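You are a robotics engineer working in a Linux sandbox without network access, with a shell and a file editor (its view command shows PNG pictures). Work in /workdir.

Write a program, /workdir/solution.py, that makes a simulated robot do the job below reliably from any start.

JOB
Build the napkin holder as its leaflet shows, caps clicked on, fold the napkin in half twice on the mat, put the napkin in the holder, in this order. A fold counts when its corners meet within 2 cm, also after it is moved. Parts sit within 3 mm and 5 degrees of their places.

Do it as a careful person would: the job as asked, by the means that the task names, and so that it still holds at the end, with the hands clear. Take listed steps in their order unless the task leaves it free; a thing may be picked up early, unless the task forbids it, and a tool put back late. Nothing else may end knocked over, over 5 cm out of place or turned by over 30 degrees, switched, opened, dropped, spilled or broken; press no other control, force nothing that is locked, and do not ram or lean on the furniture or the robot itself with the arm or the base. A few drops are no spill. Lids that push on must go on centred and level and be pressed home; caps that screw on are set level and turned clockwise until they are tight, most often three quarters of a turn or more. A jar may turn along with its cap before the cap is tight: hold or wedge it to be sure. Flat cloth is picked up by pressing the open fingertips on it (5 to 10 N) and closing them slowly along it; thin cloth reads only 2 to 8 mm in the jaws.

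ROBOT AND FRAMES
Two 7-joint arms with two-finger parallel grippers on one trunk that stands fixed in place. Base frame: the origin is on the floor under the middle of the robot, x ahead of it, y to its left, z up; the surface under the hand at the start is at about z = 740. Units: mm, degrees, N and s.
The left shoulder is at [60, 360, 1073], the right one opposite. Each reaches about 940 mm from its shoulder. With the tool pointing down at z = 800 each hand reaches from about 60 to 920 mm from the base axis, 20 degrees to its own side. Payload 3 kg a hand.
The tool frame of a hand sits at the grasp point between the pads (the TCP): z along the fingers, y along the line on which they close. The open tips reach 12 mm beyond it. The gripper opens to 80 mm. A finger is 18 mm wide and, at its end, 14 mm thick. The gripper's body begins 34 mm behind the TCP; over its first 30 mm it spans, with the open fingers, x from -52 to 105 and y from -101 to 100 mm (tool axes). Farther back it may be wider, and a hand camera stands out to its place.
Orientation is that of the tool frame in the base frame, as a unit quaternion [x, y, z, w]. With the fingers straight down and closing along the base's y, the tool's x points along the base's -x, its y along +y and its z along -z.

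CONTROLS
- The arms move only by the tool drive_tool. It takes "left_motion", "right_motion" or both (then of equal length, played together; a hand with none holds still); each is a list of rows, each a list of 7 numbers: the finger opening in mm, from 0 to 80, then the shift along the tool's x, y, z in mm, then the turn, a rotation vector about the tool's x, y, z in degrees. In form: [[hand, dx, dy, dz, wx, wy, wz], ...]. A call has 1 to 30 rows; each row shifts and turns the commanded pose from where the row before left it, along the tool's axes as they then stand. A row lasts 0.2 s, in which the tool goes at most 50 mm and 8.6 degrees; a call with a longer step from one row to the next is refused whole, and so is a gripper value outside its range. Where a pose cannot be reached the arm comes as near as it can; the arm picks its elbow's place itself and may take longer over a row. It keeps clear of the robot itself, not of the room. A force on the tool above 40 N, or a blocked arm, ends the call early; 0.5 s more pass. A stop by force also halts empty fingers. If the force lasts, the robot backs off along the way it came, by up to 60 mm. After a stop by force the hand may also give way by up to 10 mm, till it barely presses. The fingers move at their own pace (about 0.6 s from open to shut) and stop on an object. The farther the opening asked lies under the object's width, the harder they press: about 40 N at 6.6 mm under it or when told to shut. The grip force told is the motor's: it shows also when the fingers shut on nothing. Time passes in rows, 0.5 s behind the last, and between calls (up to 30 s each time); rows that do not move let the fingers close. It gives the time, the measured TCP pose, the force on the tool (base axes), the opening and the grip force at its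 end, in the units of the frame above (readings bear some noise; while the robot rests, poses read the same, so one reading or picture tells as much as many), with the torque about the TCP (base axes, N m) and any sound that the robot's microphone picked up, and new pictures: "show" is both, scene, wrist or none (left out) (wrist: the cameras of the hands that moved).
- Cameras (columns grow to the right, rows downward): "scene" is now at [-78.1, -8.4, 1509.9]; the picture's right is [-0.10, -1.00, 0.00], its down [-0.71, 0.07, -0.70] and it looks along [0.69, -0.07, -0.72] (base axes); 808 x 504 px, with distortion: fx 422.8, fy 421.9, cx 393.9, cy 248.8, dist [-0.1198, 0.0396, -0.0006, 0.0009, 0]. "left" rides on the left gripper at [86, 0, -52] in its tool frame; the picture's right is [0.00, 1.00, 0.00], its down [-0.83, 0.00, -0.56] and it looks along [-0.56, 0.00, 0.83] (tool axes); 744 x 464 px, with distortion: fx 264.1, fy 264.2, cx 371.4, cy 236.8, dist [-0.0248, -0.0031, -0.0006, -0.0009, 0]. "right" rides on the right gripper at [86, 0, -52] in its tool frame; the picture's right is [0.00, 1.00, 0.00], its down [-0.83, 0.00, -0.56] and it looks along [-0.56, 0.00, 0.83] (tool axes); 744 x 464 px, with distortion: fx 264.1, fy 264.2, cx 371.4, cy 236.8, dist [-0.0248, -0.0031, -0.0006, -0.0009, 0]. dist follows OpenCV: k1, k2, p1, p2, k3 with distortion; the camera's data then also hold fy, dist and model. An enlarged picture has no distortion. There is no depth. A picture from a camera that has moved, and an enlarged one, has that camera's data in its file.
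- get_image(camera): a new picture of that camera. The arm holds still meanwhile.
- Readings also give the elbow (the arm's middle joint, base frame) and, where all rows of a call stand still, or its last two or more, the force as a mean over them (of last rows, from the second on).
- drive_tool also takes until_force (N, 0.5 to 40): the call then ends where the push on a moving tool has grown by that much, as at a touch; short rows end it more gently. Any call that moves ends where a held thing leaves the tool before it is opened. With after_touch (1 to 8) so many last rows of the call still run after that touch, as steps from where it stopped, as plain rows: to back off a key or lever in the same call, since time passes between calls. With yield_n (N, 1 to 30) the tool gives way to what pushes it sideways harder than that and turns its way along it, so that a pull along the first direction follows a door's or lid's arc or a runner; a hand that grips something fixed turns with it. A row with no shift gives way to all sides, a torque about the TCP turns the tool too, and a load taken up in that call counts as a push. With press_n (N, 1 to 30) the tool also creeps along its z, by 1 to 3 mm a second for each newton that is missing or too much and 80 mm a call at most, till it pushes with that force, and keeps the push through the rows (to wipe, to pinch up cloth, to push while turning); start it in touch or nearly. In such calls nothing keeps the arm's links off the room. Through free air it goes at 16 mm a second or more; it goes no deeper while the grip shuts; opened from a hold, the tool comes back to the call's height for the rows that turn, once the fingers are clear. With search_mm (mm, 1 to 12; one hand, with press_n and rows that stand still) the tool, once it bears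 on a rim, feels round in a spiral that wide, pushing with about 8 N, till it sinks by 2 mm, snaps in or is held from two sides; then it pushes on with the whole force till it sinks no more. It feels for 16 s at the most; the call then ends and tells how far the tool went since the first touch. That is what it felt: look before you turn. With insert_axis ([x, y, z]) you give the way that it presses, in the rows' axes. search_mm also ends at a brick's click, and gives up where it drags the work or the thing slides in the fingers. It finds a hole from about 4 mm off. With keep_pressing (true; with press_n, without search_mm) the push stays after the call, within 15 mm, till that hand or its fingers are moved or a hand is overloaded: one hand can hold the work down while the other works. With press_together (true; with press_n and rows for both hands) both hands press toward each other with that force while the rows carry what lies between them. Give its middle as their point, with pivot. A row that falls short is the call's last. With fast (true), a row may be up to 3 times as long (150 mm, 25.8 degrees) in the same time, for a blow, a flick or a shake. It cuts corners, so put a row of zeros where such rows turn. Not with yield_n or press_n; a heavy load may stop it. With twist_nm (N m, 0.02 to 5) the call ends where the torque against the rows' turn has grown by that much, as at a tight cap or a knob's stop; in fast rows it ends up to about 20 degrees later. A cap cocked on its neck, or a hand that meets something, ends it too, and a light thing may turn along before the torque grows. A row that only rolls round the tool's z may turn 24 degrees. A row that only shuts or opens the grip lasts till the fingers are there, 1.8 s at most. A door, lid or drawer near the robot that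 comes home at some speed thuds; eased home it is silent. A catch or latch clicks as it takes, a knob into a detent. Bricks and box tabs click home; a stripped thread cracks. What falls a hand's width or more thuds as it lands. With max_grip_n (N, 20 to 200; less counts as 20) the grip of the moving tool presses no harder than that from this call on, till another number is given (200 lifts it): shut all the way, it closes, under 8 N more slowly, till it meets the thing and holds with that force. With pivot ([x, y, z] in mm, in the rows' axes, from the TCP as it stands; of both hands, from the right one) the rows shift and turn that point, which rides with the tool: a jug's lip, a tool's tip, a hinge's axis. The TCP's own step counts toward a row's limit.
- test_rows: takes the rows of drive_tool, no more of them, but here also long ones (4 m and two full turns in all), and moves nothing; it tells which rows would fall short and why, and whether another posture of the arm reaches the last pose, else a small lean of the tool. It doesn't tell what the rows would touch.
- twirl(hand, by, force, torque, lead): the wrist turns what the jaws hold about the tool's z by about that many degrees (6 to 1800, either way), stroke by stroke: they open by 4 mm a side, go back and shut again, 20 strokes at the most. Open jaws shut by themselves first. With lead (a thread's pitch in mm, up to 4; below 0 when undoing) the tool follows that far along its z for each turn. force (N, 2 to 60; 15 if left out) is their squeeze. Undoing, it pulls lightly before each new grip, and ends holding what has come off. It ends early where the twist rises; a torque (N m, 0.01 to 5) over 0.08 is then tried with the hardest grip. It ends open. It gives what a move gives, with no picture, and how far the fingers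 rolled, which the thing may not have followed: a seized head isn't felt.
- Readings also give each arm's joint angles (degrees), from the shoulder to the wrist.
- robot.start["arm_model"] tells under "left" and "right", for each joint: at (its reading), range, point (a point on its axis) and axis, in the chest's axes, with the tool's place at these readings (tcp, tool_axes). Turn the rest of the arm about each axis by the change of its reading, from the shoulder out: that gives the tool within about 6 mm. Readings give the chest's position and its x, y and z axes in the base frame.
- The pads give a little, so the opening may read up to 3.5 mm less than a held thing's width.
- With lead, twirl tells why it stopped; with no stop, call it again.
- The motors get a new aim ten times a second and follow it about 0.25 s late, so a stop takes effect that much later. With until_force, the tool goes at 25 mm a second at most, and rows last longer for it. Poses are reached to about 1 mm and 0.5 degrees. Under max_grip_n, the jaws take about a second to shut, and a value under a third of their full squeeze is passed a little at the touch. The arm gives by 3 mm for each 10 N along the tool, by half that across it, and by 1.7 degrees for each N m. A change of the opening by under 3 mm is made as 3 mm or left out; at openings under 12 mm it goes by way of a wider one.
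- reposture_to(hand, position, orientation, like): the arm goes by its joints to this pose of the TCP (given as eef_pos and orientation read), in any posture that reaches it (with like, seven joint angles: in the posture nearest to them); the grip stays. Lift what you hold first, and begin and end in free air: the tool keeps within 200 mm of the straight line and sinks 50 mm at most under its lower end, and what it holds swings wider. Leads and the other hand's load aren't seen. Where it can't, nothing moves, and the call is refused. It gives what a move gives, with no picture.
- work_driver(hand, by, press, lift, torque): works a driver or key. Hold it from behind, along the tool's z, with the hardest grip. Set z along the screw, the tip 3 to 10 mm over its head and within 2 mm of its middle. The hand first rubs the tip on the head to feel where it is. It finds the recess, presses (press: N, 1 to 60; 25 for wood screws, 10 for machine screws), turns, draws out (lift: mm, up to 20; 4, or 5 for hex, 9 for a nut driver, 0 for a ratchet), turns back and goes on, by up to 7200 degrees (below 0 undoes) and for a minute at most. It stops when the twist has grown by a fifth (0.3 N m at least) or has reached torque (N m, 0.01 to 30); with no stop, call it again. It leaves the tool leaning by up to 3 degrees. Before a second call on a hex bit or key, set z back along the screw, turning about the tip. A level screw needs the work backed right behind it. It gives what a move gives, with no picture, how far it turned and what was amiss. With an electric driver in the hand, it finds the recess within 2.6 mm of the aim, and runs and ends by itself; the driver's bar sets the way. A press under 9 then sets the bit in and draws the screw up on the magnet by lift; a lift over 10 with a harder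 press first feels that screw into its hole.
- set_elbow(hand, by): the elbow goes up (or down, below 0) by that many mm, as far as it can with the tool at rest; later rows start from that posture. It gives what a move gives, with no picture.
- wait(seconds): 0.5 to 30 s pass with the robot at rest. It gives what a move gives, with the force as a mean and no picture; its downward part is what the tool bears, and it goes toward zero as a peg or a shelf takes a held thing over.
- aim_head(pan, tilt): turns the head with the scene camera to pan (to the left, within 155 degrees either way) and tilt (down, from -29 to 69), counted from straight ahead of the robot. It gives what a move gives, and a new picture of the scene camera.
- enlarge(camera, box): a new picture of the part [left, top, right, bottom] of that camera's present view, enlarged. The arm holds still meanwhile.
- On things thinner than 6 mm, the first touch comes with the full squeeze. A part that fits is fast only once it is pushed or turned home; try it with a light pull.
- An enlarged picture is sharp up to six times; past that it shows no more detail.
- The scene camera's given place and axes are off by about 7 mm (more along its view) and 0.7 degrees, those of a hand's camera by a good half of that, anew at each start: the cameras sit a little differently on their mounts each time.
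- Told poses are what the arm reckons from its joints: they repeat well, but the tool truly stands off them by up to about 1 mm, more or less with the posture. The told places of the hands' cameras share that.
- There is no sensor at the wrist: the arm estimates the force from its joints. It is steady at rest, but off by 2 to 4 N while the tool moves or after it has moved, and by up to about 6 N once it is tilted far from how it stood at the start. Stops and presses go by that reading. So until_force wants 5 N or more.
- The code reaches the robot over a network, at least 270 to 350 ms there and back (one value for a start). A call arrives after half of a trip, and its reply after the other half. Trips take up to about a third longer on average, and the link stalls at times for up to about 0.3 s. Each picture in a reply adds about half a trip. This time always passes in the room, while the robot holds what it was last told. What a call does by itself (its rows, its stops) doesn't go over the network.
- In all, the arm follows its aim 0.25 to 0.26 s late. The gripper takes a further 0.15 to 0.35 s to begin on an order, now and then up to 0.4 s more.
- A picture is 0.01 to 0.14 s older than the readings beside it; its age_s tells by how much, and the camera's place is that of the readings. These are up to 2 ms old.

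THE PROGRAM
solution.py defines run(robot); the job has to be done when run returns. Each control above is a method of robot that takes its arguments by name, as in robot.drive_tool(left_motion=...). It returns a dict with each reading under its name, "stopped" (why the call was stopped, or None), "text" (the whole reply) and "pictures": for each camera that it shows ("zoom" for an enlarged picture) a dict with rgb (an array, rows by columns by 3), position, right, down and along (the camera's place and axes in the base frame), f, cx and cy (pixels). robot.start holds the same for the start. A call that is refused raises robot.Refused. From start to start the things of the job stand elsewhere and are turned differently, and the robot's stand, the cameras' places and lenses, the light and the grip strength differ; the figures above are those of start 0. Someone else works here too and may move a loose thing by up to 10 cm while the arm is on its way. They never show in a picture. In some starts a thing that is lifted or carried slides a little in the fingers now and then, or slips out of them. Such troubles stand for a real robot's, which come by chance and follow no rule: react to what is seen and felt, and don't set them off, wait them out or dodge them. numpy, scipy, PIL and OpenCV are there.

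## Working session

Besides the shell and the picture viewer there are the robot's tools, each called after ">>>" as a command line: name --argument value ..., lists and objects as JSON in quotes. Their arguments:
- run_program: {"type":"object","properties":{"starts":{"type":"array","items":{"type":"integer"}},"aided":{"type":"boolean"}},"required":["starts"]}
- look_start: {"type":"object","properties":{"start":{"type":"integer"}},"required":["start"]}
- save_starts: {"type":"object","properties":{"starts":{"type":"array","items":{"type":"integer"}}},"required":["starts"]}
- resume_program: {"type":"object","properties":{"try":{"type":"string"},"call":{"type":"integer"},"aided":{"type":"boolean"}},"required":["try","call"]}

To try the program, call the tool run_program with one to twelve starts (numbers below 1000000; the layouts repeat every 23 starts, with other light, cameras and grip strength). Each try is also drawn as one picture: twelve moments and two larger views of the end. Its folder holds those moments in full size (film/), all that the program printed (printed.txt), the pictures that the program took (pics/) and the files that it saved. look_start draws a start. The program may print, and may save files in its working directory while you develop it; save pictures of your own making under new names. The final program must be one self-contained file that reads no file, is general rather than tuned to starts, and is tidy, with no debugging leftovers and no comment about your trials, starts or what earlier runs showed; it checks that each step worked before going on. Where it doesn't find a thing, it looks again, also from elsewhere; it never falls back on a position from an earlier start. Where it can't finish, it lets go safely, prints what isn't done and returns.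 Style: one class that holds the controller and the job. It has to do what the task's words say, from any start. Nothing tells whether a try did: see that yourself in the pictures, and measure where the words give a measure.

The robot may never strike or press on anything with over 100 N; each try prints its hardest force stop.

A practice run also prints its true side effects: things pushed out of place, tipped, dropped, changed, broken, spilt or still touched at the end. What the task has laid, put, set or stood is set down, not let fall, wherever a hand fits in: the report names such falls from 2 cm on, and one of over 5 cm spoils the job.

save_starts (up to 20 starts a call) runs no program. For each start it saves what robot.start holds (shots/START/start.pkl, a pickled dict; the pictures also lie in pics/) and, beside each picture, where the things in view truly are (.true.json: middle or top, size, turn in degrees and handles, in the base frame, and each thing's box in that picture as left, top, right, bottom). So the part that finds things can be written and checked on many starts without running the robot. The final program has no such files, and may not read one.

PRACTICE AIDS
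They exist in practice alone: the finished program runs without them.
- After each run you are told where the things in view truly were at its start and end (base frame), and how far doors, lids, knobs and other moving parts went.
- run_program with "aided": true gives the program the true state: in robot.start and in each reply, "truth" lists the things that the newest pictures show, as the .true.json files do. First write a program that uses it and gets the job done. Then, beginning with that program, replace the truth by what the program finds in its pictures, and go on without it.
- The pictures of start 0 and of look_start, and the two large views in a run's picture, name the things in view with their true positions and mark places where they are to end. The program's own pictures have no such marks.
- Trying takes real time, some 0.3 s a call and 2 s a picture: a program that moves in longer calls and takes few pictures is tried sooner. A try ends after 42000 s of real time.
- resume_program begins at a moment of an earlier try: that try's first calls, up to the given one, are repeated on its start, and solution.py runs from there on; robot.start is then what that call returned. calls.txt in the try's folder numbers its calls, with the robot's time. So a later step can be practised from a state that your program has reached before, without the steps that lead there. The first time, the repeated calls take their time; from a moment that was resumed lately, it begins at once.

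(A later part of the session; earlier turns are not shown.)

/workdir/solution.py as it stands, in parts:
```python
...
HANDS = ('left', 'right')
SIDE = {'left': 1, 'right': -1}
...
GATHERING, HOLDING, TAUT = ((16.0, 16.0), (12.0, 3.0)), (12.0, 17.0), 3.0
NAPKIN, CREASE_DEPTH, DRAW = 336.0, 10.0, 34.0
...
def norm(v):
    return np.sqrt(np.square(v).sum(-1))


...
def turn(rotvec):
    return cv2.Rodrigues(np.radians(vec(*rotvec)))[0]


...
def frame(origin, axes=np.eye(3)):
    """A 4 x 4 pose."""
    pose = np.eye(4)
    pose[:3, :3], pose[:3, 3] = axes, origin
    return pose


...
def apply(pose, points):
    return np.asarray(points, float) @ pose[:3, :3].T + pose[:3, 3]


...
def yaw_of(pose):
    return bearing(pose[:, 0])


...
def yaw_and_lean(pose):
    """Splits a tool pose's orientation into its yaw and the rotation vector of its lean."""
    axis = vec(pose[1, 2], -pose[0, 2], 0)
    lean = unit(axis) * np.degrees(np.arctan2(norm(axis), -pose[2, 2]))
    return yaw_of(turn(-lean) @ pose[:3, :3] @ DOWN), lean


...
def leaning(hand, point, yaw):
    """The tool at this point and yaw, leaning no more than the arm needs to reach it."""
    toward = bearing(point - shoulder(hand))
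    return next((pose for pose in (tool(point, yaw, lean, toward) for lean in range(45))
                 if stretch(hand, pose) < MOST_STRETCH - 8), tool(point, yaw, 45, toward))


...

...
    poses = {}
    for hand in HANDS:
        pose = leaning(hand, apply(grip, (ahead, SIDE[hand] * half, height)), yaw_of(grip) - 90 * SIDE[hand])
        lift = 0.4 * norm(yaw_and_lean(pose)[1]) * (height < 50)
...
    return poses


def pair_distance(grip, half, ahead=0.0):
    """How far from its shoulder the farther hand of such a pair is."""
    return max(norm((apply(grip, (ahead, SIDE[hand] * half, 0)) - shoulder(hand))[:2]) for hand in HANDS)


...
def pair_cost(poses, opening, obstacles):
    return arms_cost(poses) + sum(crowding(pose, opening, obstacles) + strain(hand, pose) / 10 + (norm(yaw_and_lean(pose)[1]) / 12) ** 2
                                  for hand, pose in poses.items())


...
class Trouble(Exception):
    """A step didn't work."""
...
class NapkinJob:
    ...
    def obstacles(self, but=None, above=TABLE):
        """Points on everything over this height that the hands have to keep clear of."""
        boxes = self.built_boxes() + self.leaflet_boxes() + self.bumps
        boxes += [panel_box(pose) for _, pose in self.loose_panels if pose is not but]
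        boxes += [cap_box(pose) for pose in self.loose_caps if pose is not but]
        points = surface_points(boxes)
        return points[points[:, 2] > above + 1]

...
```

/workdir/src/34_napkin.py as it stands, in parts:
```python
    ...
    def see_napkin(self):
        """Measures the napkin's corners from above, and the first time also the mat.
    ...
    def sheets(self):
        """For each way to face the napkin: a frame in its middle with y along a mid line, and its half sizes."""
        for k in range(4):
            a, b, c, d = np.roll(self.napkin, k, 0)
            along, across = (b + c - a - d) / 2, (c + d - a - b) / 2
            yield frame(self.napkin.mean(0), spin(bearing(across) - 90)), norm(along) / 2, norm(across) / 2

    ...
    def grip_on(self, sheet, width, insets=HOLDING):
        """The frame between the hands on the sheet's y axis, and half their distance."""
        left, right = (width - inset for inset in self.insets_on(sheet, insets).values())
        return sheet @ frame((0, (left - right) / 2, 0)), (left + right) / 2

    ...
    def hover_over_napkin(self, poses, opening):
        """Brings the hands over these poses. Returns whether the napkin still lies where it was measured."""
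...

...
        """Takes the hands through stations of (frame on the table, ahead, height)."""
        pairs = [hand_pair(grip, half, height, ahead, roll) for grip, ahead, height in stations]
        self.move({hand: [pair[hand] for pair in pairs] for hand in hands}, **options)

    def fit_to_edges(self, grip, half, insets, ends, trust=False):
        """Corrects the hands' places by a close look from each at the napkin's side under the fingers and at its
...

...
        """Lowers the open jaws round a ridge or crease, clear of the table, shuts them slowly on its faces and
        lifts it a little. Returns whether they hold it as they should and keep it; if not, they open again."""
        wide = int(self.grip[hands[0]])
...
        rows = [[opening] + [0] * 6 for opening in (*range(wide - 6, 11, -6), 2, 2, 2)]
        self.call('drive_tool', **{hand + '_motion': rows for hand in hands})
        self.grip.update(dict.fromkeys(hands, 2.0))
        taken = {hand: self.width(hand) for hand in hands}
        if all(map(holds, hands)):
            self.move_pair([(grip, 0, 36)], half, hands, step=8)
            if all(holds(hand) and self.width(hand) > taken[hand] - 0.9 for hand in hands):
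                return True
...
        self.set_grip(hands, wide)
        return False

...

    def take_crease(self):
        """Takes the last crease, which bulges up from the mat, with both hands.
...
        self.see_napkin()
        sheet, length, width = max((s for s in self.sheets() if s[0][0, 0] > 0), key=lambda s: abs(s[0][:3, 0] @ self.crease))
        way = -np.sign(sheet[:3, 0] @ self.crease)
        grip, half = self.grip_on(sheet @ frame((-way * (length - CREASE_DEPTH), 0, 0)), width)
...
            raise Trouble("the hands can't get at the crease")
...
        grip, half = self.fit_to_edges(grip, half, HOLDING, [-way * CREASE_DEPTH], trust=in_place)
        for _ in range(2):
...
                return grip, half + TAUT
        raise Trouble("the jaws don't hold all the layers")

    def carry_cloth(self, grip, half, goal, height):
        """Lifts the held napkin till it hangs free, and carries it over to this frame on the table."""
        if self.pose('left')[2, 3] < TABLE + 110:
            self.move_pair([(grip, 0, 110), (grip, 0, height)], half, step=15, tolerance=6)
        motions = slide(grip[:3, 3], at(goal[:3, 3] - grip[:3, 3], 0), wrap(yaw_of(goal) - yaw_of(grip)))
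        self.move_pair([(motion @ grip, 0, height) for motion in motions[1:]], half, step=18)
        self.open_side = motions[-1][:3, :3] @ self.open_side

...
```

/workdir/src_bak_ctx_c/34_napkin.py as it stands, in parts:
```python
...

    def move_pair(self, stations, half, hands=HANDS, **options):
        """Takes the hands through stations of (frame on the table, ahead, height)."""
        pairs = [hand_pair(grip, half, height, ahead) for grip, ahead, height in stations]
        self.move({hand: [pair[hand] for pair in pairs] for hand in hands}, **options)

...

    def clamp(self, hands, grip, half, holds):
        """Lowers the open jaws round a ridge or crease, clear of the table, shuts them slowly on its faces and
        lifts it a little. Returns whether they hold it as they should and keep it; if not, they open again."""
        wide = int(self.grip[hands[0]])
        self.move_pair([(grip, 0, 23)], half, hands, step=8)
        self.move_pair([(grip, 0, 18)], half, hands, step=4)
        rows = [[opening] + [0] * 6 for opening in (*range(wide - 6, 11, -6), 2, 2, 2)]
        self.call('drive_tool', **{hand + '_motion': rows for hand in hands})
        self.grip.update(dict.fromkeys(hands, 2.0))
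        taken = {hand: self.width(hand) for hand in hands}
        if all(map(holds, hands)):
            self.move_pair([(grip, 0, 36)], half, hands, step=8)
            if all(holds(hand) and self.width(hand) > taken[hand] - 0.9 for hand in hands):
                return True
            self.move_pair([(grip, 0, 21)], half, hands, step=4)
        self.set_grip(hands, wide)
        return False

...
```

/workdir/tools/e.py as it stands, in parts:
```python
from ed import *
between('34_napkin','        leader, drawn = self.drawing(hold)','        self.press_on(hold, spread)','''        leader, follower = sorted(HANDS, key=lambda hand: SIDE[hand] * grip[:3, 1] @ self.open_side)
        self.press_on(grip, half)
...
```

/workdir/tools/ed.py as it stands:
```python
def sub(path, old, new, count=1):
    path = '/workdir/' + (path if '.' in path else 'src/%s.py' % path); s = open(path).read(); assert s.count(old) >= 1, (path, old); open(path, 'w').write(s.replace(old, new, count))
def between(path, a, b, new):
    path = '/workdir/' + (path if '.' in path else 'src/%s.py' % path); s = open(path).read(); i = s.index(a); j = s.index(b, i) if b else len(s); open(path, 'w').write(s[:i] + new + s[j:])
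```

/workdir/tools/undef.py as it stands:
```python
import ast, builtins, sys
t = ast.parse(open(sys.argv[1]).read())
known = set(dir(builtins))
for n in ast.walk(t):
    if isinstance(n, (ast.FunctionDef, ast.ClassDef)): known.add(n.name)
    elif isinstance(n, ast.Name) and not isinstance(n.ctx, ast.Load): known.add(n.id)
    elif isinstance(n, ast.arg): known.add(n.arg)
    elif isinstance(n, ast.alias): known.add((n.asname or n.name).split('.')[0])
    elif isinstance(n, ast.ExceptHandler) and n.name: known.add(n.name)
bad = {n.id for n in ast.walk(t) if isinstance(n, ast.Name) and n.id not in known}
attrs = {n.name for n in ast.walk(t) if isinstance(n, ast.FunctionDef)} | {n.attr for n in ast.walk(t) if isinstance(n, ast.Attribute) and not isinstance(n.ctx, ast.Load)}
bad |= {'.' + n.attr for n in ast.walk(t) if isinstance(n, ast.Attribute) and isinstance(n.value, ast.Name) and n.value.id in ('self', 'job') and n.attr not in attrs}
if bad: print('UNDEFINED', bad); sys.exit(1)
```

```bash
cd /workdir/tools; python3 - <<'E'
from ed import *
between('28_arm','def hand_pair','def pair_distance','''def hand_pair(grip, half, height, ahead=0.0, roll=0.0):
    """The tools on either side of a frame on the table, with their cameras outward and their fingertips swung ahead
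    by `roll` degrees. One that has to lean for its reach stands higher."""
    poses = {}
    for hand in HANDS:
        pose = leaning(hand, apply(grip, (ahead, SIDE[hand] * half, height)), yaw_of(grip) - 90 * SIDE[hand])
        lift = 0.4 * norm(yaw_and_lean(pose)[1]) * (height < 50)
        poses[hand] = frame(pose[:3, 3] + (0, 0, lift), turn(-roll * grip[:3, 1]) @ pose[:3, :3])
    return poses


''')
sub('34_napkin',"def move_pair(self, stations, half, hands=HANDS, **options):","def move_pair(self, stations, half, hands=HANDS, roll=0.0, **options):")
sub('34_napkin',"hand_pair(grip, half, height, ahead) for grip","hand_pair(grip, half, height, ahead, roll) for grip")
sub('34_napkin',"def clamp(self, hands, grip, half, holds):","def clamp(self, hands, grip, half, holds, roll=0.0):")
sub('34_napkin',"""        self.move_pair([(grip, 0, 23)], half, hands, step=8)
        self.move_pair([(grip, 0, 18)], half, hands, step=4)
""","""        self.move_pair([(grip, 0, 23 + abs(roll) / 4)], half, hands, roll, step=8)
        self.move_pair([(grip, 0, 18)], half, hands, roll, step=4)
""")
sub('34_napkin',"self.move_pair([(grip, 0, 21)], half, hands, step=4)","self.move_pair([(grip, 0, 21)], half, hands, roll, step=4)")
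between('34_napkin','    def take_crease','    def carry_cloth','''    def take_crease(self):
        """Takes the last crease, which bulges up from the mat, with both hands.
        If there is room, they are rolled so that the outer fingers scoop it up."""
        self.see_napkin()
        sheet, length, width = max((s for s in self.sheets() if s[0][0, 0] > 0), key=lambda s: abs(s[0][:3, 0] @ self.crease))
        way = -np.sign(sheet[:3, 0] @ self.crease)
        grip, half = self.grip_on(sheet @ frame((-way * (length - CREASE_DEPTH), 0, 0)), width)
        rolls = [roll for roll in (12 * way, 6 * way, 0) if pair_cost(hand_pair(grip, half, 16, roll=roll), 32, self.obstacles()) < np.inf]
        if not rolls:
            raise Trouble("the hands can't get at the crease")
        in_place = self.hover_over_napkin(hand_pair(grip, half, 0), 32)
        grip, half = self.fit_to_edges(grip, half, HOLDING, [-way * CREASE_DEPTH], trust=in_place)
        for _ in range(2):
            if self.clamp(HANDS, grip, half, self.holds_four_layers if self.folds == 2 else self.holds_cloth, rolls[0]):
                return grip, half + TAUT
        raise Trouble("the jaws don't hold all the layers")

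''')
E
cd ..; grep -n "beside the holder" src/34_napkin.py; grep -n "cast.any" src/20_cam.py; rm -rf src_bak_ctx_d; cp -r src src_bak_ctx_d; cat dev.sh mk.sh; ./mk.sh src/*.py; wc -l solution.py; ls runs/199_*/ | head -20; head -12 $(ls -d runs/199_* | head -1)/calls.txt | cut -c1-250; df -h /workdir | tail -1
```

```text
6:        If the head doesn't see it, the hand looks beside the holder."""
43:    for radii in ((0.25 if cast.any() else 0.5, 0.16), (0.2, 0.1), (0.12, 0.075), (0.08, 0.05)):
#!/bin/bash
cd /workdir; cat src/*.py dev/spy.py "$@" > solution.py; python tools/undef.py solution.py
#!/bin/bash
cat "$@" > /workdir/solution.py
1997 solution.py
runs/199_start200/:
calls.txt
film.png
printed.txt
solution.py

runs/199_start201/:
calls.txt
film.png
printed.txt
solution.py
1 3.3 s drive_tool
2 5.0 s reposture_to
3 9.2 s drive_tool
4 10.8 s reposture_to
5 12.1 s aim_head
6 12.6 s get_image
7 18.4 s drive_tool
8 18.7 s get_image
9 24.9 s drive_tool
10 26.4 s reposture_to
11 30.9 s drive_tool
12 31.2 s get_image
/dev/vda        252G  7.9G   74G  10% /
```

```bash
cd /workdir; ./dev.sh
```

```text
UNDEFINED {'main'}
```

>>> run_program --starts '[500,501,502,503,504,505,506,507,508,509,510,511]'

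```text
start 500: the program ran to its end; ended at 709 s after 315 calls; force stops 0; side effects: none; picture: runs/261_start500/film.png
truly, at the start (base frame, mm): holder middle [563.0, -137.0, 768.0], turned -103.0 degrees; snowflake panel middle [566.0, -339.0, 764.0], turned 1.0 degrees; lettered panel middle [566.0, -375.0, 764.0], turned 1.0 degrees; snowflake panel middle [567.0, -411.0, 764.0], turned 1.0 degrees; lettered panel middle [568.0, -447.0, 764.0], turned 1.0 degrees; snow cap middle [796.0, -26.0, 750.0], turned -103.0 degrees; snow cap middle [748.0, -106.0, 750.0], turned 128.0 degrees; snow cap middle [752.0, -238.0, 750.0], turned -106.0 degrees; snow cap middle [717.0, -315.0, 750.0], turned -76.0 degrees; napkin middle [715.0, 263.0, 741.0], its own corners [[525.0, 403.0, 741.0], [572.0, 73.0, 741.0], [905.0, 128.0, 741.0], [858.0, 444.0, 741.0]], 98% lying open; mat top [710.0, 210.0, 740.0], turned 90.0 degrees; holder top [563.0, -137.0, 748.0], turned 77.0 degrees; panel rest middle [567.0, -393.0, 748.0], turned -89.0 degrees; long snowflake arm middle [585.0, -522.0, 746.0], turned -3.0 degrees; long snowflake arm middle [585.0, -588.0, 746.0], turned 1.0 degrees; long snowflake arm middle [735.0, -522.0, 746.0], turned 3.0 degrees
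truly, at the end (base frame, mm): holder middle [556.0, -146.0, 768.0], turned -102.0 degrees; snowflake panel middle [534.0, -253.0, 768.0], turned -12.0 degrees; lettered panel middle [448.0, -123.0, 768.0], turned 78.0 degrees; snowflake panel middle [578.0, -37.0, 768.0], turned -12.0 degrees; lettered panel middle [664.0, -168.0, 768.0], turned 78.0 degrees; snow cap middle [686.0, -60.0, 799.0], turned -63.0 degrees; snow cap middle [470.0, -16.0, 799.0], turned 168.0 degrees; snow cap middle [426.0, -231.0, 798.0], turned 133.0 degrees; snow cap middle [641.0, -275.0, 799.0], turned -65.0 degrees; napkin middle [553.0, -142.0, 750.0], its own corners [[648.0, -77.0, 750.0], [642.0, -77.0, 749.0], [646.0, -81.0, 749.0], [647.0, -82.0, 750.0]], 26% lying open; mat top [710.0, 210.0, 740.0], turned 90.0 degrees; holder top [556.0, -146.0, 748.0], turned 78.0 degrees; star ornament pack middle [550.0, 710.0, 778.0], turned -90.0 degrees; long snowflake arm middle [585.0, -720.0, 746.0], turned 3.0 degrees; long snowflake arm middle [585.0, -654.0, 746.0], turned -2.0 degrees; snowflake ornament pack middle [650.0, 710.0, 778.0], turned -84.0 degrees
Done.
calls 315 time 708

start 501: the program ran to its end; ended at 1508 s after 574 calls; force stops 0; side effects: none; picture: runs/261_start501/film.png
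truly, at the start (base frame, mm): holder middle [610.0, -100.0, 768.0], turned -88.0 degrees; snowflake panel middle [564.0, -292.0, 764.0], turned 3.0 degrees; lettered panel middle [566.0, -328.0, 764.0], turned 3.0 degrees; snowflake panel middle [568.0, -364.0, 764.0], turned 3.0 degrees; lettered panel middle [569.0, -400.0, 764.0], turned 3.0 degrees; snow cap middle [768.0, -100.0, 750.0], turned -75.0 degrees; snow cap middle [806.0, -149.0, 750.0], turned -164.0 degrees; snow cap middle [722.0, -350.0, 750.0], turned -90.0 degrees; snow cap middle [786.0, -252.0, 750.0], turned -52.0 degrees; napkin middle [680.0, 280.0, 741.0], its own corners [[533.0, 466.0, 741.0], [493.0, 135.0, 741.0], [828.0, 101.0, 741.0], [865.0, 418.0, 741.0]], 98% lying open; mat top [710.0, 260.0, 740.0], turned 90.0 degrees; holder top [610.0, -100.0, 748.0], turned 92.0 degrees; panel rest middle [567.0, -346.0, 748.0], turned -87.0 degrees; long snowflake arm middle [585.0, -472.0, 746.0], turned -3.0 degrees; long snowflake arm middle [585.0, -538.0, 746.0], turned 1.0 degrees; long snowflake arm middle [735.0, -472.0, 746.0], turned 3.0 degrees
truly, at the end (base frame, mm): holder middle [608.0, -106.0, 768.0], turned -87.0 degrees; snowflake panel middle [602.0, 5.0, 768.0], turned 3.0 degrees; lettered panel middle [498.0, -110.0, 768.0], turned 93.0 degrees; snowflake panel middle [613.0, -215.0, 768.0], turned 3.0 degrees; lettered panel middle [718.0, -100.0, 768.0], turned 93.0 degrees; snow cap middle [492.0, -1.0, 798.0], turned -34.0 degrees; snow cap middle [712.0, 10.0, 799.0], turned 147.0 degrees; snow cap middle [723.0, -210.0, 798.0], turned -80.0 degrees; snow cap middle [503.0, -221.0, 798.0], turned -42.0 degrees; napkin middle [549.0, 379.0, 749.0], its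 own corners [[482.0, 513.0, 741.0], [522.0, 246.0, 741.0], [714.0, 415.0, 741.0], [488.0, 473.0, 741.0]], 38% lying open; mat top [710.0, 260.0, 740.0], turned 90.0 degrees; holder top [608.0, -106.0, 748.0], turned 93.0 degrees; star ornament pack middle [550.0, 760.0, 778.0], turned -90.0 degrees; long snowflake arm middle [585.0, -670.0, 746.0], turned 3.0 degrees; snowflake ornament pack middle [650.0, 760.0, 778.0], turned -84.0 degrees; long snowflake arm middle [585.0, -604.0, 746.0], turned -2.0 degrees
the napkin has slipped from the jaws
the napkin can't be brought within reach
the napkin can't be brought within reach
the napkin can't be brought within reach
the napkin can't be brought within reach
the napkin can't be brought within reach
the napkin can't be brought within reach
the napkin can't be brought within reach
the napkin can't be brought within reach
the napkin can't be brought within reach
a step failed again and again
Not done: 2 fold(s) to make, 1 napkin to lay in the holder.
calls 574 time 1508

start 502: the program ran to its end; ended at 712 s after 329 calls; force stops 0; side effects: none; picture: runs/261_start502/film.png
truly, at the start (base frame, mm): holder middle [596.0, -92.0, 768.0], turned -87.0 degrees; snowflake panel middle [583.0, -257.0, 764.0], turned 0.0 degrees; lettered panel middle [583.0, -293.0, 764.0], turned 0.0 degrees; snowflake panel middle [583.0, -329.0, 764.0], turned 0.0 degrees; lettered panel middle [583.0, -365.0, 764.0], turned 0.0 degrees; snow cap middle [809.0, 44.0, 750.0], turned -147.0 degrees; snow cap middle [781.0, -103.0, 750.0], turned -62.0 degrees; snow cap middle [737.0, -302.0, 750.0], turned 151.0 degrees; snow cap middle [791.0, -216.0, 750.0], turned 111.0 degrees; napkin middle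 [683.0, 305.0, 741.0], its own corners [[492.0, 444.0, 741.0], [542.0, 115.0, 741.0], [873.0, 171.0, 741.0], [825.0, 487.0, 741.0]], 98% lying open; mat top [710.0, 260.0, 740.0], turned 90.0 degrees; holder top [596.0, -92.0, 748.0], turned 93.0 degrees; panel rest middle [583.0, -311.0, 748.0], turned -90.0 degrees; long snowflake arm middle [585.0, -472.0, 746.0], turned -3.0 degrees; long snowflake arm middle [585.0, -538.0, 746.0], turned 1.0 degrees; long snowflake arm middle [735.0, -472.0, 746.0], turned 3.0 degrees
truly, at the end (base frame, mm): holder middle [594.0, -99.0, 768.0], turned -88.0 degrees; snowflake panel middle [590.0, 11.0, 768.0], turned 2.0 degrees; lettered panel middle [705.0, -94.0, 768.0], turned 92.0 degrees; snowflake panel middle [599.0, -209.0, 768.0], turned 2.0 degrees; lettered panel middle [484.0, -104.0, 768.0], turned 92.0 degrees; snow cap middle [700.0, 15.0, 798.0], turned -164.0 degrees; snow cap middle [709.0, -204.0, 798.0], turned 134.0 degrees; snow cap middle [489.0, -214.0, 798.0], turned -173.0 degrees; snow cap middle [480.0, 6.0, 798.0], turned 155.0 degrees; napkin middle [595.0, -97.0, 750.0], its own corners [[672.0, -10.0, 751.0], [669.0, -13.0, 749.0], [672.0, -15.0, 749.0], [671.0, -16.0, 750.0]], 26% lying open; mat top [710.0, 260.0, 740.0], turned 90.0 degrees; holder top [594.0, -99.0, 748.0], turned 92.0 degrees; star ornament pack middle [550.0, 760.0, 778.0], turned -90.0 degrees; long snowflake arm middle [585.0, -670.0, 746.0], turned 3.0 degrees; long snowflake arm middle [585.0, -604.0, 746.0], turned -2.0 degrees; snowflake ornament pack middle [650.0, 760.0, 778.0], turned -84.0 degrees
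Done.
calls 329 time 712

start 503: the program ran to its end; ended at 830 s after 377 calls; force stops 0; side effects: none; picture: runs/261_start503/film.png
truly, at the start (base frame, mm): holder middle [583.0, -13.0, 768.0], turned -89.0 degrees; snowflake panel middle [632.0, -189.0, 764.0], turned -1.0 degrees; lettered panel middle [632.0, -225.0, 764.0], turned -1.0 degrees; snowflake panel middle [631.0, -261.0, 764.0], turned -1.0 degrees; lettered panel middle [631.0, -297.0, 764.0], turned -1.0 degrees; snow cap middle [798.0, -160.0, 750.0], turned -34.0 degrees; snow cap middle [748.0, 88.0, 750.0], turned -34.0 degrees; snow cap middle [804.0, -2.0, 750.0], turned -66.0 degrees; snow cap middle [756.0, -130.0, 750.0], turned -89.0 degrees; napkin middle [740.0, 377.0, 741.0], its own corners [[532.0, 490.0, 741.0], [624.0, 170.0, 741.0], [946.0, 269.0, 741.0], [857.0, 575.0, 741.0]], 98% lying open; mat top [710.0, 360.0, 740.0], turned 90.0 degrees; holder top [583.0, -13.0, 748.0], turned 91.0 degrees; panel rest middle [632.0, -243.0, 748.0], turned -91.0 degrees; long snowflake arm middle [585.0, -372.0, 746.0], turned -3.0 degrees; long snowflake arm middle [585.0, -438.0, 746.0], turned 1.0 degrees; long snowflake arm middle [735.0, -372.0, 746.0], turned 3.0 degrees
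truly, at the end (base frame, mm): holder middle [576.0, -21.0, 768.0], turned -88.0 degrees; snowflake panel middle [572.0, 89.0, 768.0], turned 2.0 degrees; lettered panel middle [686.0, -17.0, 768.0], turned 92.0 degrees; snowflake panel middle [580.0, -132.0, 768.0], turned 2.0 degrees; lettered panel middle [466.0, -25.0, 768.0], turned 92.0 degrees; snow cap middle [690.0, -127.0, 799.0], turned -35.0 degrees; snow cap middle [682.0, 93.0, 798.0], turned -75.0 degrees; snow cap middle [462.0, 85.0, 799.0], turned -115.0 degrees; snow cap middle [470.0, -135.0, 798.0], turned -55.0 degrees; napkin middle [577.0, -19.0, 750.0], its own corners [[656.0, 64.0, 752.0], [651.0, 64.0, 749.0], [654.0, 64.0, 750.0], [654.0, 60.0, 751.0]], 27% lying open; mat top [710.0, 360.0, 740.0], turned 90.0 degrees; holder top [576.0, -21.0, 748.0], turned 92.0 degrees; star ornament pack middle [550.0, 860.0, 778.0], turned -90.0 degrees; long snowflake arm middle [585.0, -570.0, 746.0], turned 3.0 degrees; snowflake ornament pack middle [650.0, 860.0, 778.0], turned -84.0 degrees; long snowflake arm middle [585.0, -504.0, 746.0], turned -2.0 degrees
a move was stopped: stopped in row 4 (right hand): the held thing left the tool; the commanded pose is now the measured one
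a move was stopped: stopped in row 21 (right hand): the held thing left the tool; the commanded pose is now the measured one
the jaws missed the part
Done.
calls 377 time 830

start 504: the program ran to its end; ended at 758 s after 356 calls; force stops 0; side effects: none; picture: runs/261_start504/film.png
truly, at the start (base frame, mm): holder middle [543.0, -66.0, 768.0], turned 1.0 degrees; snowflake panel middle [558.0, -259.0, 764.0], turned 3.0 degrees; lettered panel middle [560.0, -295.0, 764.0], turned 3.0 degrees; snowflake panel middle [561.0, -331.0, 764.0], turned 3.0 degrees; lettered panel middle [563.0, -367.0, 764.0], turned 3.0 degrees; snow cap middle [708.0, -292.0, 750.0], turned -33.0 degrees; snow cap middle [763.0, -139.0, 750.0], turned 83.0 degrees; snow cap middle [693.0, -234.0, 750.0], turned -83.0 degrees; snow cap middle [739.0, -215.0, 750.0], turned 70.0 degrees; napkin middle [691.0, 334.0, 741.0], its own corners [[564.0, 533.0, 741.0], [490.0, 208.0, 741.0], [820.0, 140.0, 741.0], [889.0, 451.0, 741.0]], 98% lying open; mat top [710.0, 260.0, 740.0], turned 90.0 degrees; holder top [543.0, -66.0, 748.0], turned -179.0 degrees; panel rest middle [560.0, -313.0, 748.0], turned -87.0 degrees; long snowflake arm middle [585.0, -472.0, 746.0], turned -3.0 degrees; long snowflake arm middle [735.0, -472.0, 746.0], turned 3.0 degrees; long snowflake arm middle [585.0, -538.0, 746.0], turned 1.0 degrees
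truly, at the end (base frame, mm): holder middle [541.0, -71.0, 768.0], turned 0.0 degrees; snowflake panel middle [651.0, -71.0, 768.0], turned 90.0 degrees; lettered panel middle [541.0, -182.0, 768.0], turned 0.0 degrees; snowflake panel middle [431.0, -72.0, 768.0], turned 90.0 degrees; lettered panel middle [540.0, 39.0, 768.0], turned 0.0 degrees; snow cap middle [651.0, -181.0, 798.0], turned -12.0 degrees; snow cap middle [650.0, 39.0, 799.0], turned 76.0 degrees; snow cap middle [431.0, -182.0, 798.0], turned -41.0 degrees; snow cap middle [430.0, 38.0, 798.0], turned 110.0 degrees; napkin middle [542.0, -67.0, 750.0], its own corners [[622.0, 17.0, 751.0], [619.0, 14.0, 749.0], [622.0, 12.0, 749.0], [621.0, 12.0, 750.0]], 27% lying open; mat top [710.0, 260.0, 740.0], turned 90.0 degrees; holder top [541.0, -71.0, 748.0], turned -180.0 degrees; star ornament pack middle [550.0, 760.0, 778.0], turned -90.0 degrees; long snowflake arm middle [585.0, -670.0, 746.0], turned 3.0 degrees; snowflake ornament pack middle [650.0, 760.0, 778.0], turned -84.0 degrees; long snowflake arm middle [585.0, -604.0, 746.0], turned -2.0 degrees
a move was stopped: stopped in row 4 (right hand): the held thing left the tool; the commanded pose is now the measured one
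a move was stopped: stopped in row 4 (right hand): the held thing left the tool; the commanded pose is now the measured one
the jaws missed the part
Done.
calls 356 time 758

start 505: the program ran to its end; ended at 723 s after 325 calls; force stops 0; side effects: none; picture: runs/261_start505/film.png
truly, at the start (base frame, mm): holder middle [552.0, 14.0, 768.0], turned -90.0 degrees; snowflake panel middle [624.0, -185.0, 764.0], turned 7.0 degrees; lettered panel middle [628.0, -221.0, 764.0], turned 7.0 degrees; snowflake panel middle [632.0, -257.0, 764.0], turned 7.0 degrees; lettered panel middle [637.0, -292.0, 764.0], turned 7.0 degrees; snow cap middle [754.0, 8.0, 750.0], turned -136.0 degrees; snow cap middle [736.0, -58.0, 750.0], turned 61.0 degrees; snow cap middle [788.0, -141.0, 750.0], turned -112.0 degrees; snow cap middle [807.0, -232.0, 750.0], turned 27.0 degrees; napkin middle [719.0, 405.0, 741.0], its own corners [[491.0, 471.0, 741.0], [652.0, 180.0, 741.0], [943.0, 346.0, 741.0], [791.0, 623.0, 741.0]], 98% lying open; mat top [710.0, 360.0, 740.0], turned 90.0 degrees; holder top [552.0, 14.0, 748.0], turned 90.0 degrees; panel rest middle [630.0, -239.0, 748.0], turned -83.0 degrees; long snowflake arm middle [585.0, -372.0, 746.0], turned -3.0 degrees; long snowflake arm middle [585.0, -438.0, 746.0], turned 1.0 degrees; long snowflake arm middle [735.0, -372.0, 746.0], turned 3.0 degrees
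truly, at the end (base frame, mm): holder middle [550.0, 8.0, 768.0], turned -91.0 degrees; snowflake panel middle [551.0, 118.0, 768.0], turned -1.0 degrees; lettered panel middle [660.0, 5.0, 768.0], turned 89.0 degrees; snowflake panel middle [547.0, -102.0, 768.0], turned -1.0 degrees; lettered panel middle [440.0, 10.0, 768.0], turned 89.0 degrees; snow cap middle [441.0, 120.0, 798.0], turned 13.0 degrees; snow cap middle [438.0, -101.0, 799.0], turned 91.0 degrees; snow cap middle [662.0, 116.0, 799.0], turned -92.0 degrees; snow cap middle [658.0, -104.0, 798.0], turned 49.0 degrees; napkin middle [551.0, 9.0, 750.0], its own corners [[634.0, 87.0, 751.0], [628.0, 87.0, 749.0], [632.0, 87.0, 750.0], [633.0, 84.0, 750.0]], 27% lying open; mat top [710.0, 360.0, 740.0], turned 90.0 degrees; holder top [550.0, 8.0, 748.0], turned 89.0 degrees; star ornament pack middle [550.0, 860.0, 778.0], turned -90.0 degrees; long snowflake arm middle [585.0, -570.0, 746.0], turned 3.0 degrees; snowflake ornament pack middle [650.0, 860.0, 778.0], turned -84.0 degrees; long snowflake arm middle [585.0, -504.0, 746.0], turned -2.0 degrees
Done.
calls 325 time 723

start 506: the program ran to its end; ended at 720 s after 334 calls; force stops 0; side effects: none; picture: runs/261_start506/film.png
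truly, at the start (base frame, mm): holder middle [559.0, -224.0, 768.0], turned -90.0 degrees; snowflake panel middle [542.0, -397.0, 764.0], turned -5.0 degrees; lettered panel middle [539.0, -433.0, 764.0], turned -5.0 degrees; snowflake panel middle [536.0, -469.0, 764.0], turned -5.0 degrees; lettered panel middle [533.0, -505.0, 764.0], turned -5.0 degrees; snow cap middle [799.0, -342.0, 750.0], turned -120.0 degrees; snow cap middle [808.0, -161.0, 750.0], turned -72.0 degrees; snow cap middle [744.0, -293.0, 750.0], turned -70.0 degrees; snow cap middle [723.0, -125.0, 750.0], turned 54.0 degrees; napkin middle [725.0, 181.0, 741.0], its own corners [[540.0, 328.0, 741.0], [576.0, -4.0, 741.0], [910.0, 40.0, 741.0], [874.0, 356.0, 741.0]], 98% lying open; mat top [710.0, 110.0, 740.0], turned 90.0 degrees; holder top [559.0, -224.0, 748.0], turned 90.0 degrees; panel rest middle [538.0, -451.0, 748.0], turned -95.0 degrees; long snowflake arm middle [585.0, -622.0, 746.0], turned -3.0 degrees; long snowflake arm middle [585.0, -688.0, 746.0], turned 1.0 degrees; long snowflake arm middle [735.0, -622.0, 746.0], turned 3.0 degrees
truly, at the end (base frame, mm): holder middle [554.0, -229.0, 768.0], turned -90.0 degrees; snowflake panel middle [553.0, -339.0, 768.0], turned 0.0 degrees; lettered panel middle [444.0, -229.0, 768.0], turned 90.0 degrees; snowflake panel middle [554.0, -119.0, 768.0], turned 0.0 degrees; lettered panel middle [665.0, -229.0, 768.0], turned 90.0 degrees; snow cap middle [445.0, -118.0, 798.0], turned -90.0 degrees; snow cap middle [444.0, -338.0, 798.0], turned 49.0 degrees; snow cap middle [665.0, -119.0, 798.0], turned -51.0 degrees; snow cap middle [664.0, -339.0, 798.0], turned 35.0 degrees; napkin middle [556.0, -224.0, 750.0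], its own corners [[638.0, -143.0, 751.0], [632.0, -143.0, 749.0], [635.0, -145.0, 749.0], [636.0, -148.0, 750.0]], 26% lying open; mat top [710.0, 110.0, 740.0], turned 90.0 degrees; holder top [554.0, -229.0, 748.0], turned 90.0 degrees; star ornament pack middle [550.0, 610.0, 778.0], turned -90.0 degrees; long snowflake arm middle [585.0, -688.0, 746.0], turned 1.0 degrees; long snowflake arm middle [585.0, -754.0, 746.0], turned -2.0 degrees; long snowflake arm middle [585.0, -622.0, 746.0], turned -3.0 degrees
a move was stopped: stopped in row 4 (right hand): the held thing left the tool; the commanded pose is now the measured one
Done.
calls 334 time 719

start 507: the program ran to its end; ended at 732 s after 331 calls; force stops 0; side effects: none; picture: runs/261_start507/film.png
truly, at the start (base frame, mm): holder middle [623.0, 6.0, 768.0], turned -85.0 degrees; snowflake panel middle [591.0, -191.0, 764.0], turned -7.0 degrees; lettered panel middle [587.0, -227.0, 764.0], turned -7.0 degrees; snowflake panel middle [582.0, -263.0, 764.0], turned -7.0 degrees; lettered panel middle [578.0, -298.0, 764.0], turned -7.0 degrees; snow cap middle [791.0, -140.0, 750.0], turned -171.0 degrees; snow cap middle [801.0, 12.0, 750.0], turned -178.0 degrees; snow cap middle [788.0, -35.0, 750.0], turned -100.0 degrees; snow cap middle [792.0, -245.0, 750.0], turned 100.0 degrees; napkin middle [692.0, 366.0, 741.0], its own corners [[490.0, 489.0, 741.0], [566.0, 165.0, 741.0], [892.0, 248.0, 741.0], [818.0, 559.0, 741.0]], 98% lying open; mat top [710.0, 360.0, 740.0], turned 90.0 degrees; holder top [623.0, 6.0, 748.0], turned 95.0 degrees; panel rest middle [585.0, -245.0, 748.0], turned -97.0 degrees; long snowflake arm middle [585.0, -372.0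, 746.0], turned -3.0 degrees; long snowflake arm middle [585.0, -438.0, 746.0], turned 1.0 degrees; long snowflake arm middle [735.0, -372.0, 746.0], turned 3.0 degrees
truly, at the end (base frame, mm): holder middle [618.0, -1.0, 768.0], turned -84.0 degrees; snowflake panel middle [606.0, 109.0, 768.0], turned 6.0 degrees; lettered panel middle [728.0, 11.0, 768.0], turned 96.0 degrees; snowflake panel middle [631.0, -110.0, 768.0], turned 6.0 degrees; lettered panel middle [509.0, -13.0, 768.0], turned 96.0 degrees; snow cap middle [740.0, -97.0, 799.0], turned -151.0 degrees; snow cap middle [521.0, -123.0, 798.0], turned 132.0 degrees; snow cap middle [497.0, 96.0, 798.0], turned -70.0 degrees; snow cap middle [715.0, 121.0, 798.0], turned 129.0 degrees; napkin middle [619.0, 1.0, 750.0], its own corners [[692.0, 90.0, 752.0], [686.0, 86.0, 749.0], [689.0, 88.0, 750.0], [689.0, 88.0, 751.0]], 26% lying open; mat top [710.0, 360.0, 740.0], turned 90.0 degrees; holder top [618.0, -1.0, 748.0], turned 96.0 degrees; star ornament pack middle [550.0, 860.0, 778.0], turned -90.0 degrees; long snowflake arm middle [585.0, -570.0, 746.0], turned 3.0 degrees; snowflake ornament pack middle [650.0, 860.0, 778.0], turned -84.0 degrees; long snowflake arm middle [585.0, -504.0, 746.0], turned -2.0 degrees
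Done.
calls 331 time 732

start 508: the program ran to its end; ended at 684 s after 323 calls; force stops 0; side effects: none; picture: runs/261_start508/film.png
truly, at the start (base frame, mm): holder middle [652.0, -169.0, 768.0], turned -93.0 degrees; snowflake panel middle [558.0, -382.0, 764.0], turned 32.0 degrees; lettered panel middle [577.0, -412.0, 764.0], turned 32.0 degrees; snowflake panel middle [596.0, -442.0, 764.0], turned 32.0 degrees; lettered panel middle [616.0, -473.0, 764.0], turned 32.0 degrees; snow cap middle [818.0, -60.0, 750.0], turned 67.0 degrees; snow cap middle [816.0, -185.0, 750.0], turned -79.0 degrees; snow cap middle [755.0, -360.0, 750.0], turned 159.0 degrees; snow cap middle [797.0, -477.0, 750.0], turned 21.0 degrees; napkin middle [695.0, 201.0, 741.0], its own corners [[529.0, 369.0, 741.0], [525.0, 36.0, 741.0], [861.0, 38.0, 741.0], [864.0, 357.0, 741.0]], 98% lying open; mat top [710.0, 160.0, 740.0], turned 90.0 degrees; holder top [652.0, -169.0, 748.0], turned 87.0 degrees; panel rest middle [587.0, -427.0, 748.0], turned -58.0 degrees; long snowflake arm middle [585.0, -572.0, 746.0], turned -3.0 degrees; long snowflake arm middle [585.0, -638.0, 746.0], turned 1.0 degrees; long snowflake arm middle [735.0, -572.0, 746.0], turned 3.0 degrees
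truly, at the end (base frame, mm): holder middle [650.0, -171.0, 768.0], turned -93.0 degrees; snowflake panel middle [644.0, -281.0, 768.0], turned -3.0 degrees; lettered panel middle [539.0, -165.0, 768.0], turned 87.0 degrees; snowflake panel middle [655.0, -61.0, 768.0], turned -3.0 degrees; lettered panel middle [760.0, -177.0, 768.0], turned 87.0 degrees; snow cap middle [534.0, -275.0, 798.0], turned 57.0 degrees; snow cap middle [765.0, -67.0, 799.0], turned -65.0 degrees; snow cap middle [545.0, -56.0, 799.0], turned 59.0 degrees; snow cap middle [754.0, -287.0, 798.0], turned 37.0 degrees; napkin middle [651.0, -170.0, 750.0], its own corners [[736.0, -92.0, 752.0], [732.0, -95.0, 749.0], [735.0, -95.0, 750.0], [734.0, -96.0, 751.0]], 26% lying open; mat top [710.0, 160.0, 740.0], turned 90.0 degrees; holder top [650.0, -171.0, 748.0], turned 87.0 degrees; star ornament pack middle [550.0, 660.0, 778.0], turned -90.0 degrees; long snowflake arm middle [585.0, -704.0, 746.0], turned -2.0 degrees; long snowflake arm middle [585.0, -638.0, 746.0], turned 1.0 degrees; long snowflake arm middle [585.0, -770.0, 746.0], turned 3.0 degrees
the cap isn't where it was
Done.
calls 323 time 684

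start 509: the program ran to its end; ended at 840 s after 363 calls; force stops 0; side effects: none; picture: runs/261_start509/film.png
truly, at the start (base frame, mm): holder middle [586.0, 24.0, 768.0], turned -92.0 degrees; snowflake panel middle [652.0, -188.0, 764.0], turned -30.0 degrees; lettered panel middle [634.0, -219.0, 764.0], turned -30.0 degrees; snowflake panel middle [616.0, -250.0, 764.0], turned -30.0 degrees; lettered panel middle [598.0, -282.0, 764.0], turned -30.0 degrees; snow cap middle [815.0, 125.0, 750.0], turned 83.0 degrees; snow cap middle [769.0, 58.0, 750.0], turned -125.0 degrees; snow cap middle [773.0, -55.0, 750.0], turned 3.0 degrees; snow cap middle [790.0, -113.0, 750.0], turned 80.0 degrees; napkin middle [710.0, 361.0, 741.0], its own corners [[525.0, 508.0, 741.0], [560.0, 177.0, 741.0], [894.0, 219.0, 741.0], [859.0, 536.0, 741.0]], 98% lying open; mat top [710.0, 360.0, 740.0], turned 90.0 degrees; holder top [586.0, 24.0, 748.0], turned 88.0 degrees; panel rest middle [625.0, -235.0, 748.0], turned -120.0 degrees; long snowflake arm middle [585.0, -372.0, 746.0], turned -3.0 degrees; long snowflake arm middle [585.0, -438.0, 746.0], turned 1.0 degrees; long snowflake arm middle [735.0, -372.0, 746.0], turned 3.0 degrees
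truly, at the end (base frame, mm): holder middle [583.0, 13.0, 768.0], turned -93.0 degrees; snowflake panel middle [588.0, 123.0, 768.0], turned -3.0 degrees; lettered panel middle [693.0, 7.0, 768.0], turned 87.0 degrees; snowflake panel middle [577.0, -98.0, 768.0], turned -3.0 degrees; lettered panel middle [472.0, 18.0, 768.0], turned 87.0 degrees; snow cap middle [478.0, 128.0, 798.0], turned -128.0 degrees; snow cap middle [697.0, 118.0, 798.0], turned -122.0 degrees; snow cap middle [468.0, -92.0, 798.0], turned -130.0 degrees; snow cap middle [687.0, -102.0, 798.0], turned 71.0 degrees; napkin middle [583.0, 13.0, 750.0], its own corners [[667.0, 91.0, 751.0], [664.0, 91.0, 749.0], [665.0, 90.0, 749.0], [664.0, 86.0, 750.0]], 26% lying open; mat top [710.0, 360.0, 740.0], turned 90.0 degrees; holder top [583.0, 13.0, 748.0], turned 87.0 degrees; star ornament pack middle [550.0, 860.0, 778.0], turned -90.0 degrees; long snowflake arm middle [585.0, -570.0, 746.0], turned 3.0 degrees; snowflake ornament pack middle [650.0, 860.0, 778.0], turned -84.0 degrees; long snowflake arm middle [585.0, -504.0, 746.0], turned -2.0 degrees
a move was stopped: stopped in row 5 (left hand): the held thing left the tool; the commanded pose is now the measured one
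Done.
calls 363 time 840

start 510: the program ran to its end; ended at 837 s after 380 calls; force stops 0; side effects: none; picture: runs/261_start510/film.png
truly, at the start (base frame, mm): holder middle [528.0, -69.0, 768.0], turned -97.0 degrees; snowflake panel middle [598.0, -237.0, 764.0], turned -1.0 degrees; lettered panel middle [597.0, -273.0, 764.0], turned -1.0 degrees; snowflake panel middle [597.0, -309.0, 764.0], turned -1.0 degrees; lettered panel middle [596.0, -345.0, 764.0], turned -1.0 degrees; snow cap middle [792.0, 12.0, 750.0], turned 35.0 degrees; snow cap middle [771.0, -329.0, 750.0], turned -46.0 degrees; snow cap middle [730.0, 7.0, 750.0], turned 44.0 degrees; snow cap middle [717.0, -163.0, 750.0], turned -54.0 degrees; napkin middle [737.0, 259.0, 741.0], its own corners [[557.0, 412.0, 741.0], [582.0, 80.0, 741.0], [917.0, 112.0, 741.0], [892.0, 430.0, 741.0]], 97% lying open; mat top [710.0, 260.0, 740.0], turned 90.0 degrees; holder top [528.0, -69.0, 748.0], turned 83.0 degrees; panel rest middle [597.0, -291.0, 748.0], turned -91.0 degrees; long snowflake arm middle [585.0, -472.0, 746.0], turned -3.0 degrees; long snowflake arm middle [585.0, -538.0, 746.0], turned 1.0 degrees; long snowflake arm middle [735.0, -472.0, 746.0], turned 3.0 degrees
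truly, at the end (base frame, mm): holder middle [521.0, -77.0, 768.0], turned -97.0 degrees; snowflake panel middle [533.0, 33.0, 768.0], turned -7.0 degrees; lettered panel middle [630.0, -90.0, 768.0], turned 83.0 degrees; snowflake panel middle [508.0, -186.0, 768.0], turned -7.0 degrees; lettered panel middle [411.0, -65.0, 768.0], turned 84.0 degrees; snow cap middle [643.0, 20.0, 798.0], turned 36.0 degrees; snow cap middle [617.0, -199.0, 798.0], turned -26.0 degrees; snow cap middle [399.0, -174.0, 798.0], turned 25.0 degrees; snow cap middle [424.0, 45.0, 798.0], turned -145.0 degrees; napkin middle [522.0, -72.0, 750.0], its own corners [[614.0, 0.0, 751.0], [600.0, -1.0, 749.0], [610.0, -1.0, 749.0], [610.0, -4.0, 750.0]], 26% lying open; mat top [710.0, 260.0, 740.0], turned 90.0 degrees; holder top [521.0, -77.0, 748.0], turned 83.0 degrees; star ornament pack middle [550.0, 760.0, 778.0], turned -90.0 degrees; long snowflake arm middle [585.0, -670.0, 746.0], turned 3.0 degrees; long snowflake arm middle [585.0, -604.0, 746.0], turned -2.0 degrees; snowflake ornament pack middle [650.0, 760.0, 778.0], turned -84.0 degrees
a move was stopped: stopped in row 5 (right hand): the held thing left the tool; the commanded pose is now the measured one
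the ridge doesn't hold all the layers
Done.
calls 380 time 837

start 511: the program ran to its end; ended at 675 s after 310 calls; force stops 0; side effects: none; picture: runs/261_start511/film.png
truly, at the start (base frame, mm): holder middle [647.0, -97.0, 768.0], turned -84.0 degrees; snowflake panel middle [649.0, -290.0, 764.0], turned -9.0 degrees; lettered panel middle [643.0, -326.0, 764.0], turned -9.0 degrees; snowflake panel middle [638.0, -361.0, 764.0], turned -9.0 degrees; lettered panel middle [632.0, -397.0, 764.0], turned -9.0 degrees; snow cap middle [814.0, -24.0, 750.0], turned -109.0 degrees; snow cap middle [816.0, 42.0, 750.0], turned -106.0 degrees; snow cap middle [813.0, -125.0, 750.0], turned -93.0 degrees; snow cap middle [798.0, -356.0, 750.0], turned 149.0 degrees; napkin middle [652.0, 278.0, 741.0], its own corners [[496.0, 456.0, 741.0], [472.0, 123.0, 741.0], [808.0, 105.0, 741.0], [831.0, 424.0, 741.0]], 98% lying open; mat top [710.0, 260.0, 740.0], turned 90.0 degrees; holder top [647.0, -97.0, 748.0], turned 96.0 degrees; panel rest middle [640.0, -344.0, 748.0], turned -99.0 degrees; long snowflake arm middle [585.0, -472.0, 746.0], turned -3.0 degrees; long snowflake arm middle [585.0, -538.0, 746.0], turned 1.0 degrees; long snowflake arm middle [735.0, -472.0, 746.0], turned 3.0 degrees
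truly, at the end (base frame, mm): holder middle [640.0, -105.0, 768.0], turned -84.0 degrees; snowflake panel middle [628.0, 5.0, 768.0], turned 6.0 degrees; lettered panel middle [750.0, -93.0, 768.0], turned 96.0 degrees; snowflake panel middle [653.0, -214.0, 768.0], turned 6.0 degrees; lettered panel middle [531.0, -117.0, 768.0], turned 96.0 degrees; snow cap middle [519.0, -7.0, 799.0], turned -78.0 degrees; snow cap middle [543.0, -226.0, 799.0], turned -83.0 degrees; snow cap middle [737.0, 17.0, 798.0], turned -69.0 degrees; snow cap middle [762.0, -202.0, 799.0], turned 159.0 degrees; napkin middle [642.0, -103.0, 750.0], its own corners [[713.0, -12.0, 751.0], [709.0, -15.0, 749.0], [711.0, -14.0, 750.0], [712.0, -18.0, 750.0]], 26% lying open; mat top [710.0, 260.0, 740.0], turned 90.0 degrees; holder top [640.0, -105.0, 748.0], turned 96.0 degrees; star ornament pack middle [550.0, 760.0, 778.0], turned -90.0 degrees; long snowflake arm middle [585.0, -670.0, 746.0], turned 3.0 degrees; long snowflake arm middle [585.0, -604.0, 746.0], turned -2.0 degrees; snowflake ornament pack middle [650.0, 760.0, 778.0], turned -84.0 degrees
the jaws missed the part
Done.
calls 310 time 675
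```

```bash
cd /workdir; ./mk.sh src/*.py; cp solution.py fallback2.py; n=$(grep -n "slipped" runs/261_start501/spy.txt | head -1 | cut -d: -f1); sed -n "$((n-22)),$((n+8))p" runs/261_start501/spy.txt | cut -c1-190; grep -n -B6 -A2 "TROUBLE" runs/253_start2019/spy.txt | cut -c1-170 | head -12
```

```text
#189 see_napkin>overviews camera=scene
#190 views>travel  l [588.4, 283.0, 1070.1] w80.0 F[0, 0, 0]
#191 see_napkin>views camera=left
#191    track track_holder sup 0.91 step [-1.24 -0.2  -0.14 -0.1   0.08 -0.09]
#192 hover_over_napkin>travel  l [698.2, 429.0, 900.3] w50.0 F[1, -1, 0] r [662.8, 130.8, 899.9] w50.4 F[1, 2, -1]
#193 hover_over_napkin>swing_elbow hand=left position=[698.2, 429.0, 900.3] orientation=[0.75, 0.662, -0.002, -0.003] like=[-41.1706547703627, 35.0, 50.0, 105.5, -30.0, 47.7, -83.30311336906
#194 hover_over_napkin>swing_elbow hand=right position=[662.9, 129.8, 900.1] orientation=[-0.662, 0.75, -0.001, 0.017] like=[4.0906387759803735, 35.0, 50.0, 63.4, -30.0, 63.1, -23.7769026253
#195 fold>hover_over_napkin  l [697.7, 423.5, 850.3] w50.0 F[2, -1, 1] r [661.9, 135.4, 850.7] w50.4 F[0, 4, 1]
#196 fold>hover_over_napkin camera=left
#197 fold>hover_over_napkin camera=right
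#198 fit_to_edges>move_pair  l [697.1, 423.0, 790.0] w50.0 F[0, 0, 0] r [661.6, 135.5, 789.2] w50.4 F[1, 3, -1]
#199 fold>fit_to_edges camera=left
#200 fold>fit_to_edges camera=right
#201 press_on>move_pair  l [696.2, 423.7, 760.4] w50.0 F[1, 0, 2] r [663.5, 136.2, 761.2] w50.4 F[2, 2, 0]
#202 press_on>move_pair  l [696.9, 423.2, 755.4] w50.0 F[-2, -2, 1] r [663.3, 136.7, 755.9] w50.4 F[3, 1, -1]
#203 pinch_one_layer>press_on press_n=7 keep_pressing=True l [697.3, 423.1, 753.5] w50.0 F[-3, -1, 6] r [664.0, 137.0, 754.4] w50.4 F[1, 1, 7]
#204 pinch_one_layer>gather press_n=7 keep_pressing=True l [697.1, 423.3, 753.5] w25.5 F[0, 0, 7] r [663.1, 137.4, 754.6] w25.8 F[0, 1, 9]
#205 pinch_one_layer>gather press_n=7 keep_pressing=True l [697.6, 423.3, 753.5] w2.3 F[0, -1, 7] r [663.6, 137.4, 754.4] w1.5 F[3, 2, 7]
#206 carry_cloth>move_pair  l [696.3, 424.2, 941.4] w2.3 F[2, 1, 0] r [662.9, 135.5, 941.4] w0.0 F[0, 0, -1]
#207 carry_cloth>move_pair  l [526.9, 444.1, 946.0] w2.3 F[1, -1, 1] r [428.0, 172.6, 944.0] w0.0 F[2, 1, 0]
#208 lay_cloth>move_pair  l [525.5, 442.9, 917.8] w2.3 F[1, 1, 1] r [427.0, 172.5, 918.3] w0.0 F[3, 2, -1]
#209 lay_on_mat>lay_cloth  l [525.4, 442.9, 917.7] w2.3 F[1, 1, 1] r [427.2, 172.2, 918.3] w0.0 F[3, 2, -1]
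#209    TROUBLE the napkin has slipped from the jaws
#210 fold_and_stow>free_hands until_force=10 l [526.4, 443.2, 764.0] w2.3 F[0, 0, 2]
#211 free_hands>set_grip  l [526.4, 443.4, 763.9] w36.3 F[0, 1, 2]
#212 free_hands>rise  l [525.7, 443.6, 900.2] w36.3 F[1, -1, 1]
#213 park>travel  r [480.6, -700.1, 1017.9] w0.0 F[1, 2, 0]
#214 park>swing_elbow hand=right position=[480.6, -700.1, 1017.9] orientation=[0.002, 1.0, 0.003, -0.001] like=[-49.459237764987336, 35.0, 15.0, 123.9, -9.0, 54.1, -32.73005495251175]
#215 views>travel  l [577.2, 279.4, 1070.8] w36.3 F[0, 0, 1]
#216 see_napkin>views camera=left
#216    track track_holder sup 0.93 step [-1.18  0.1   0.05 -0.08  0.08 -0.11]
```

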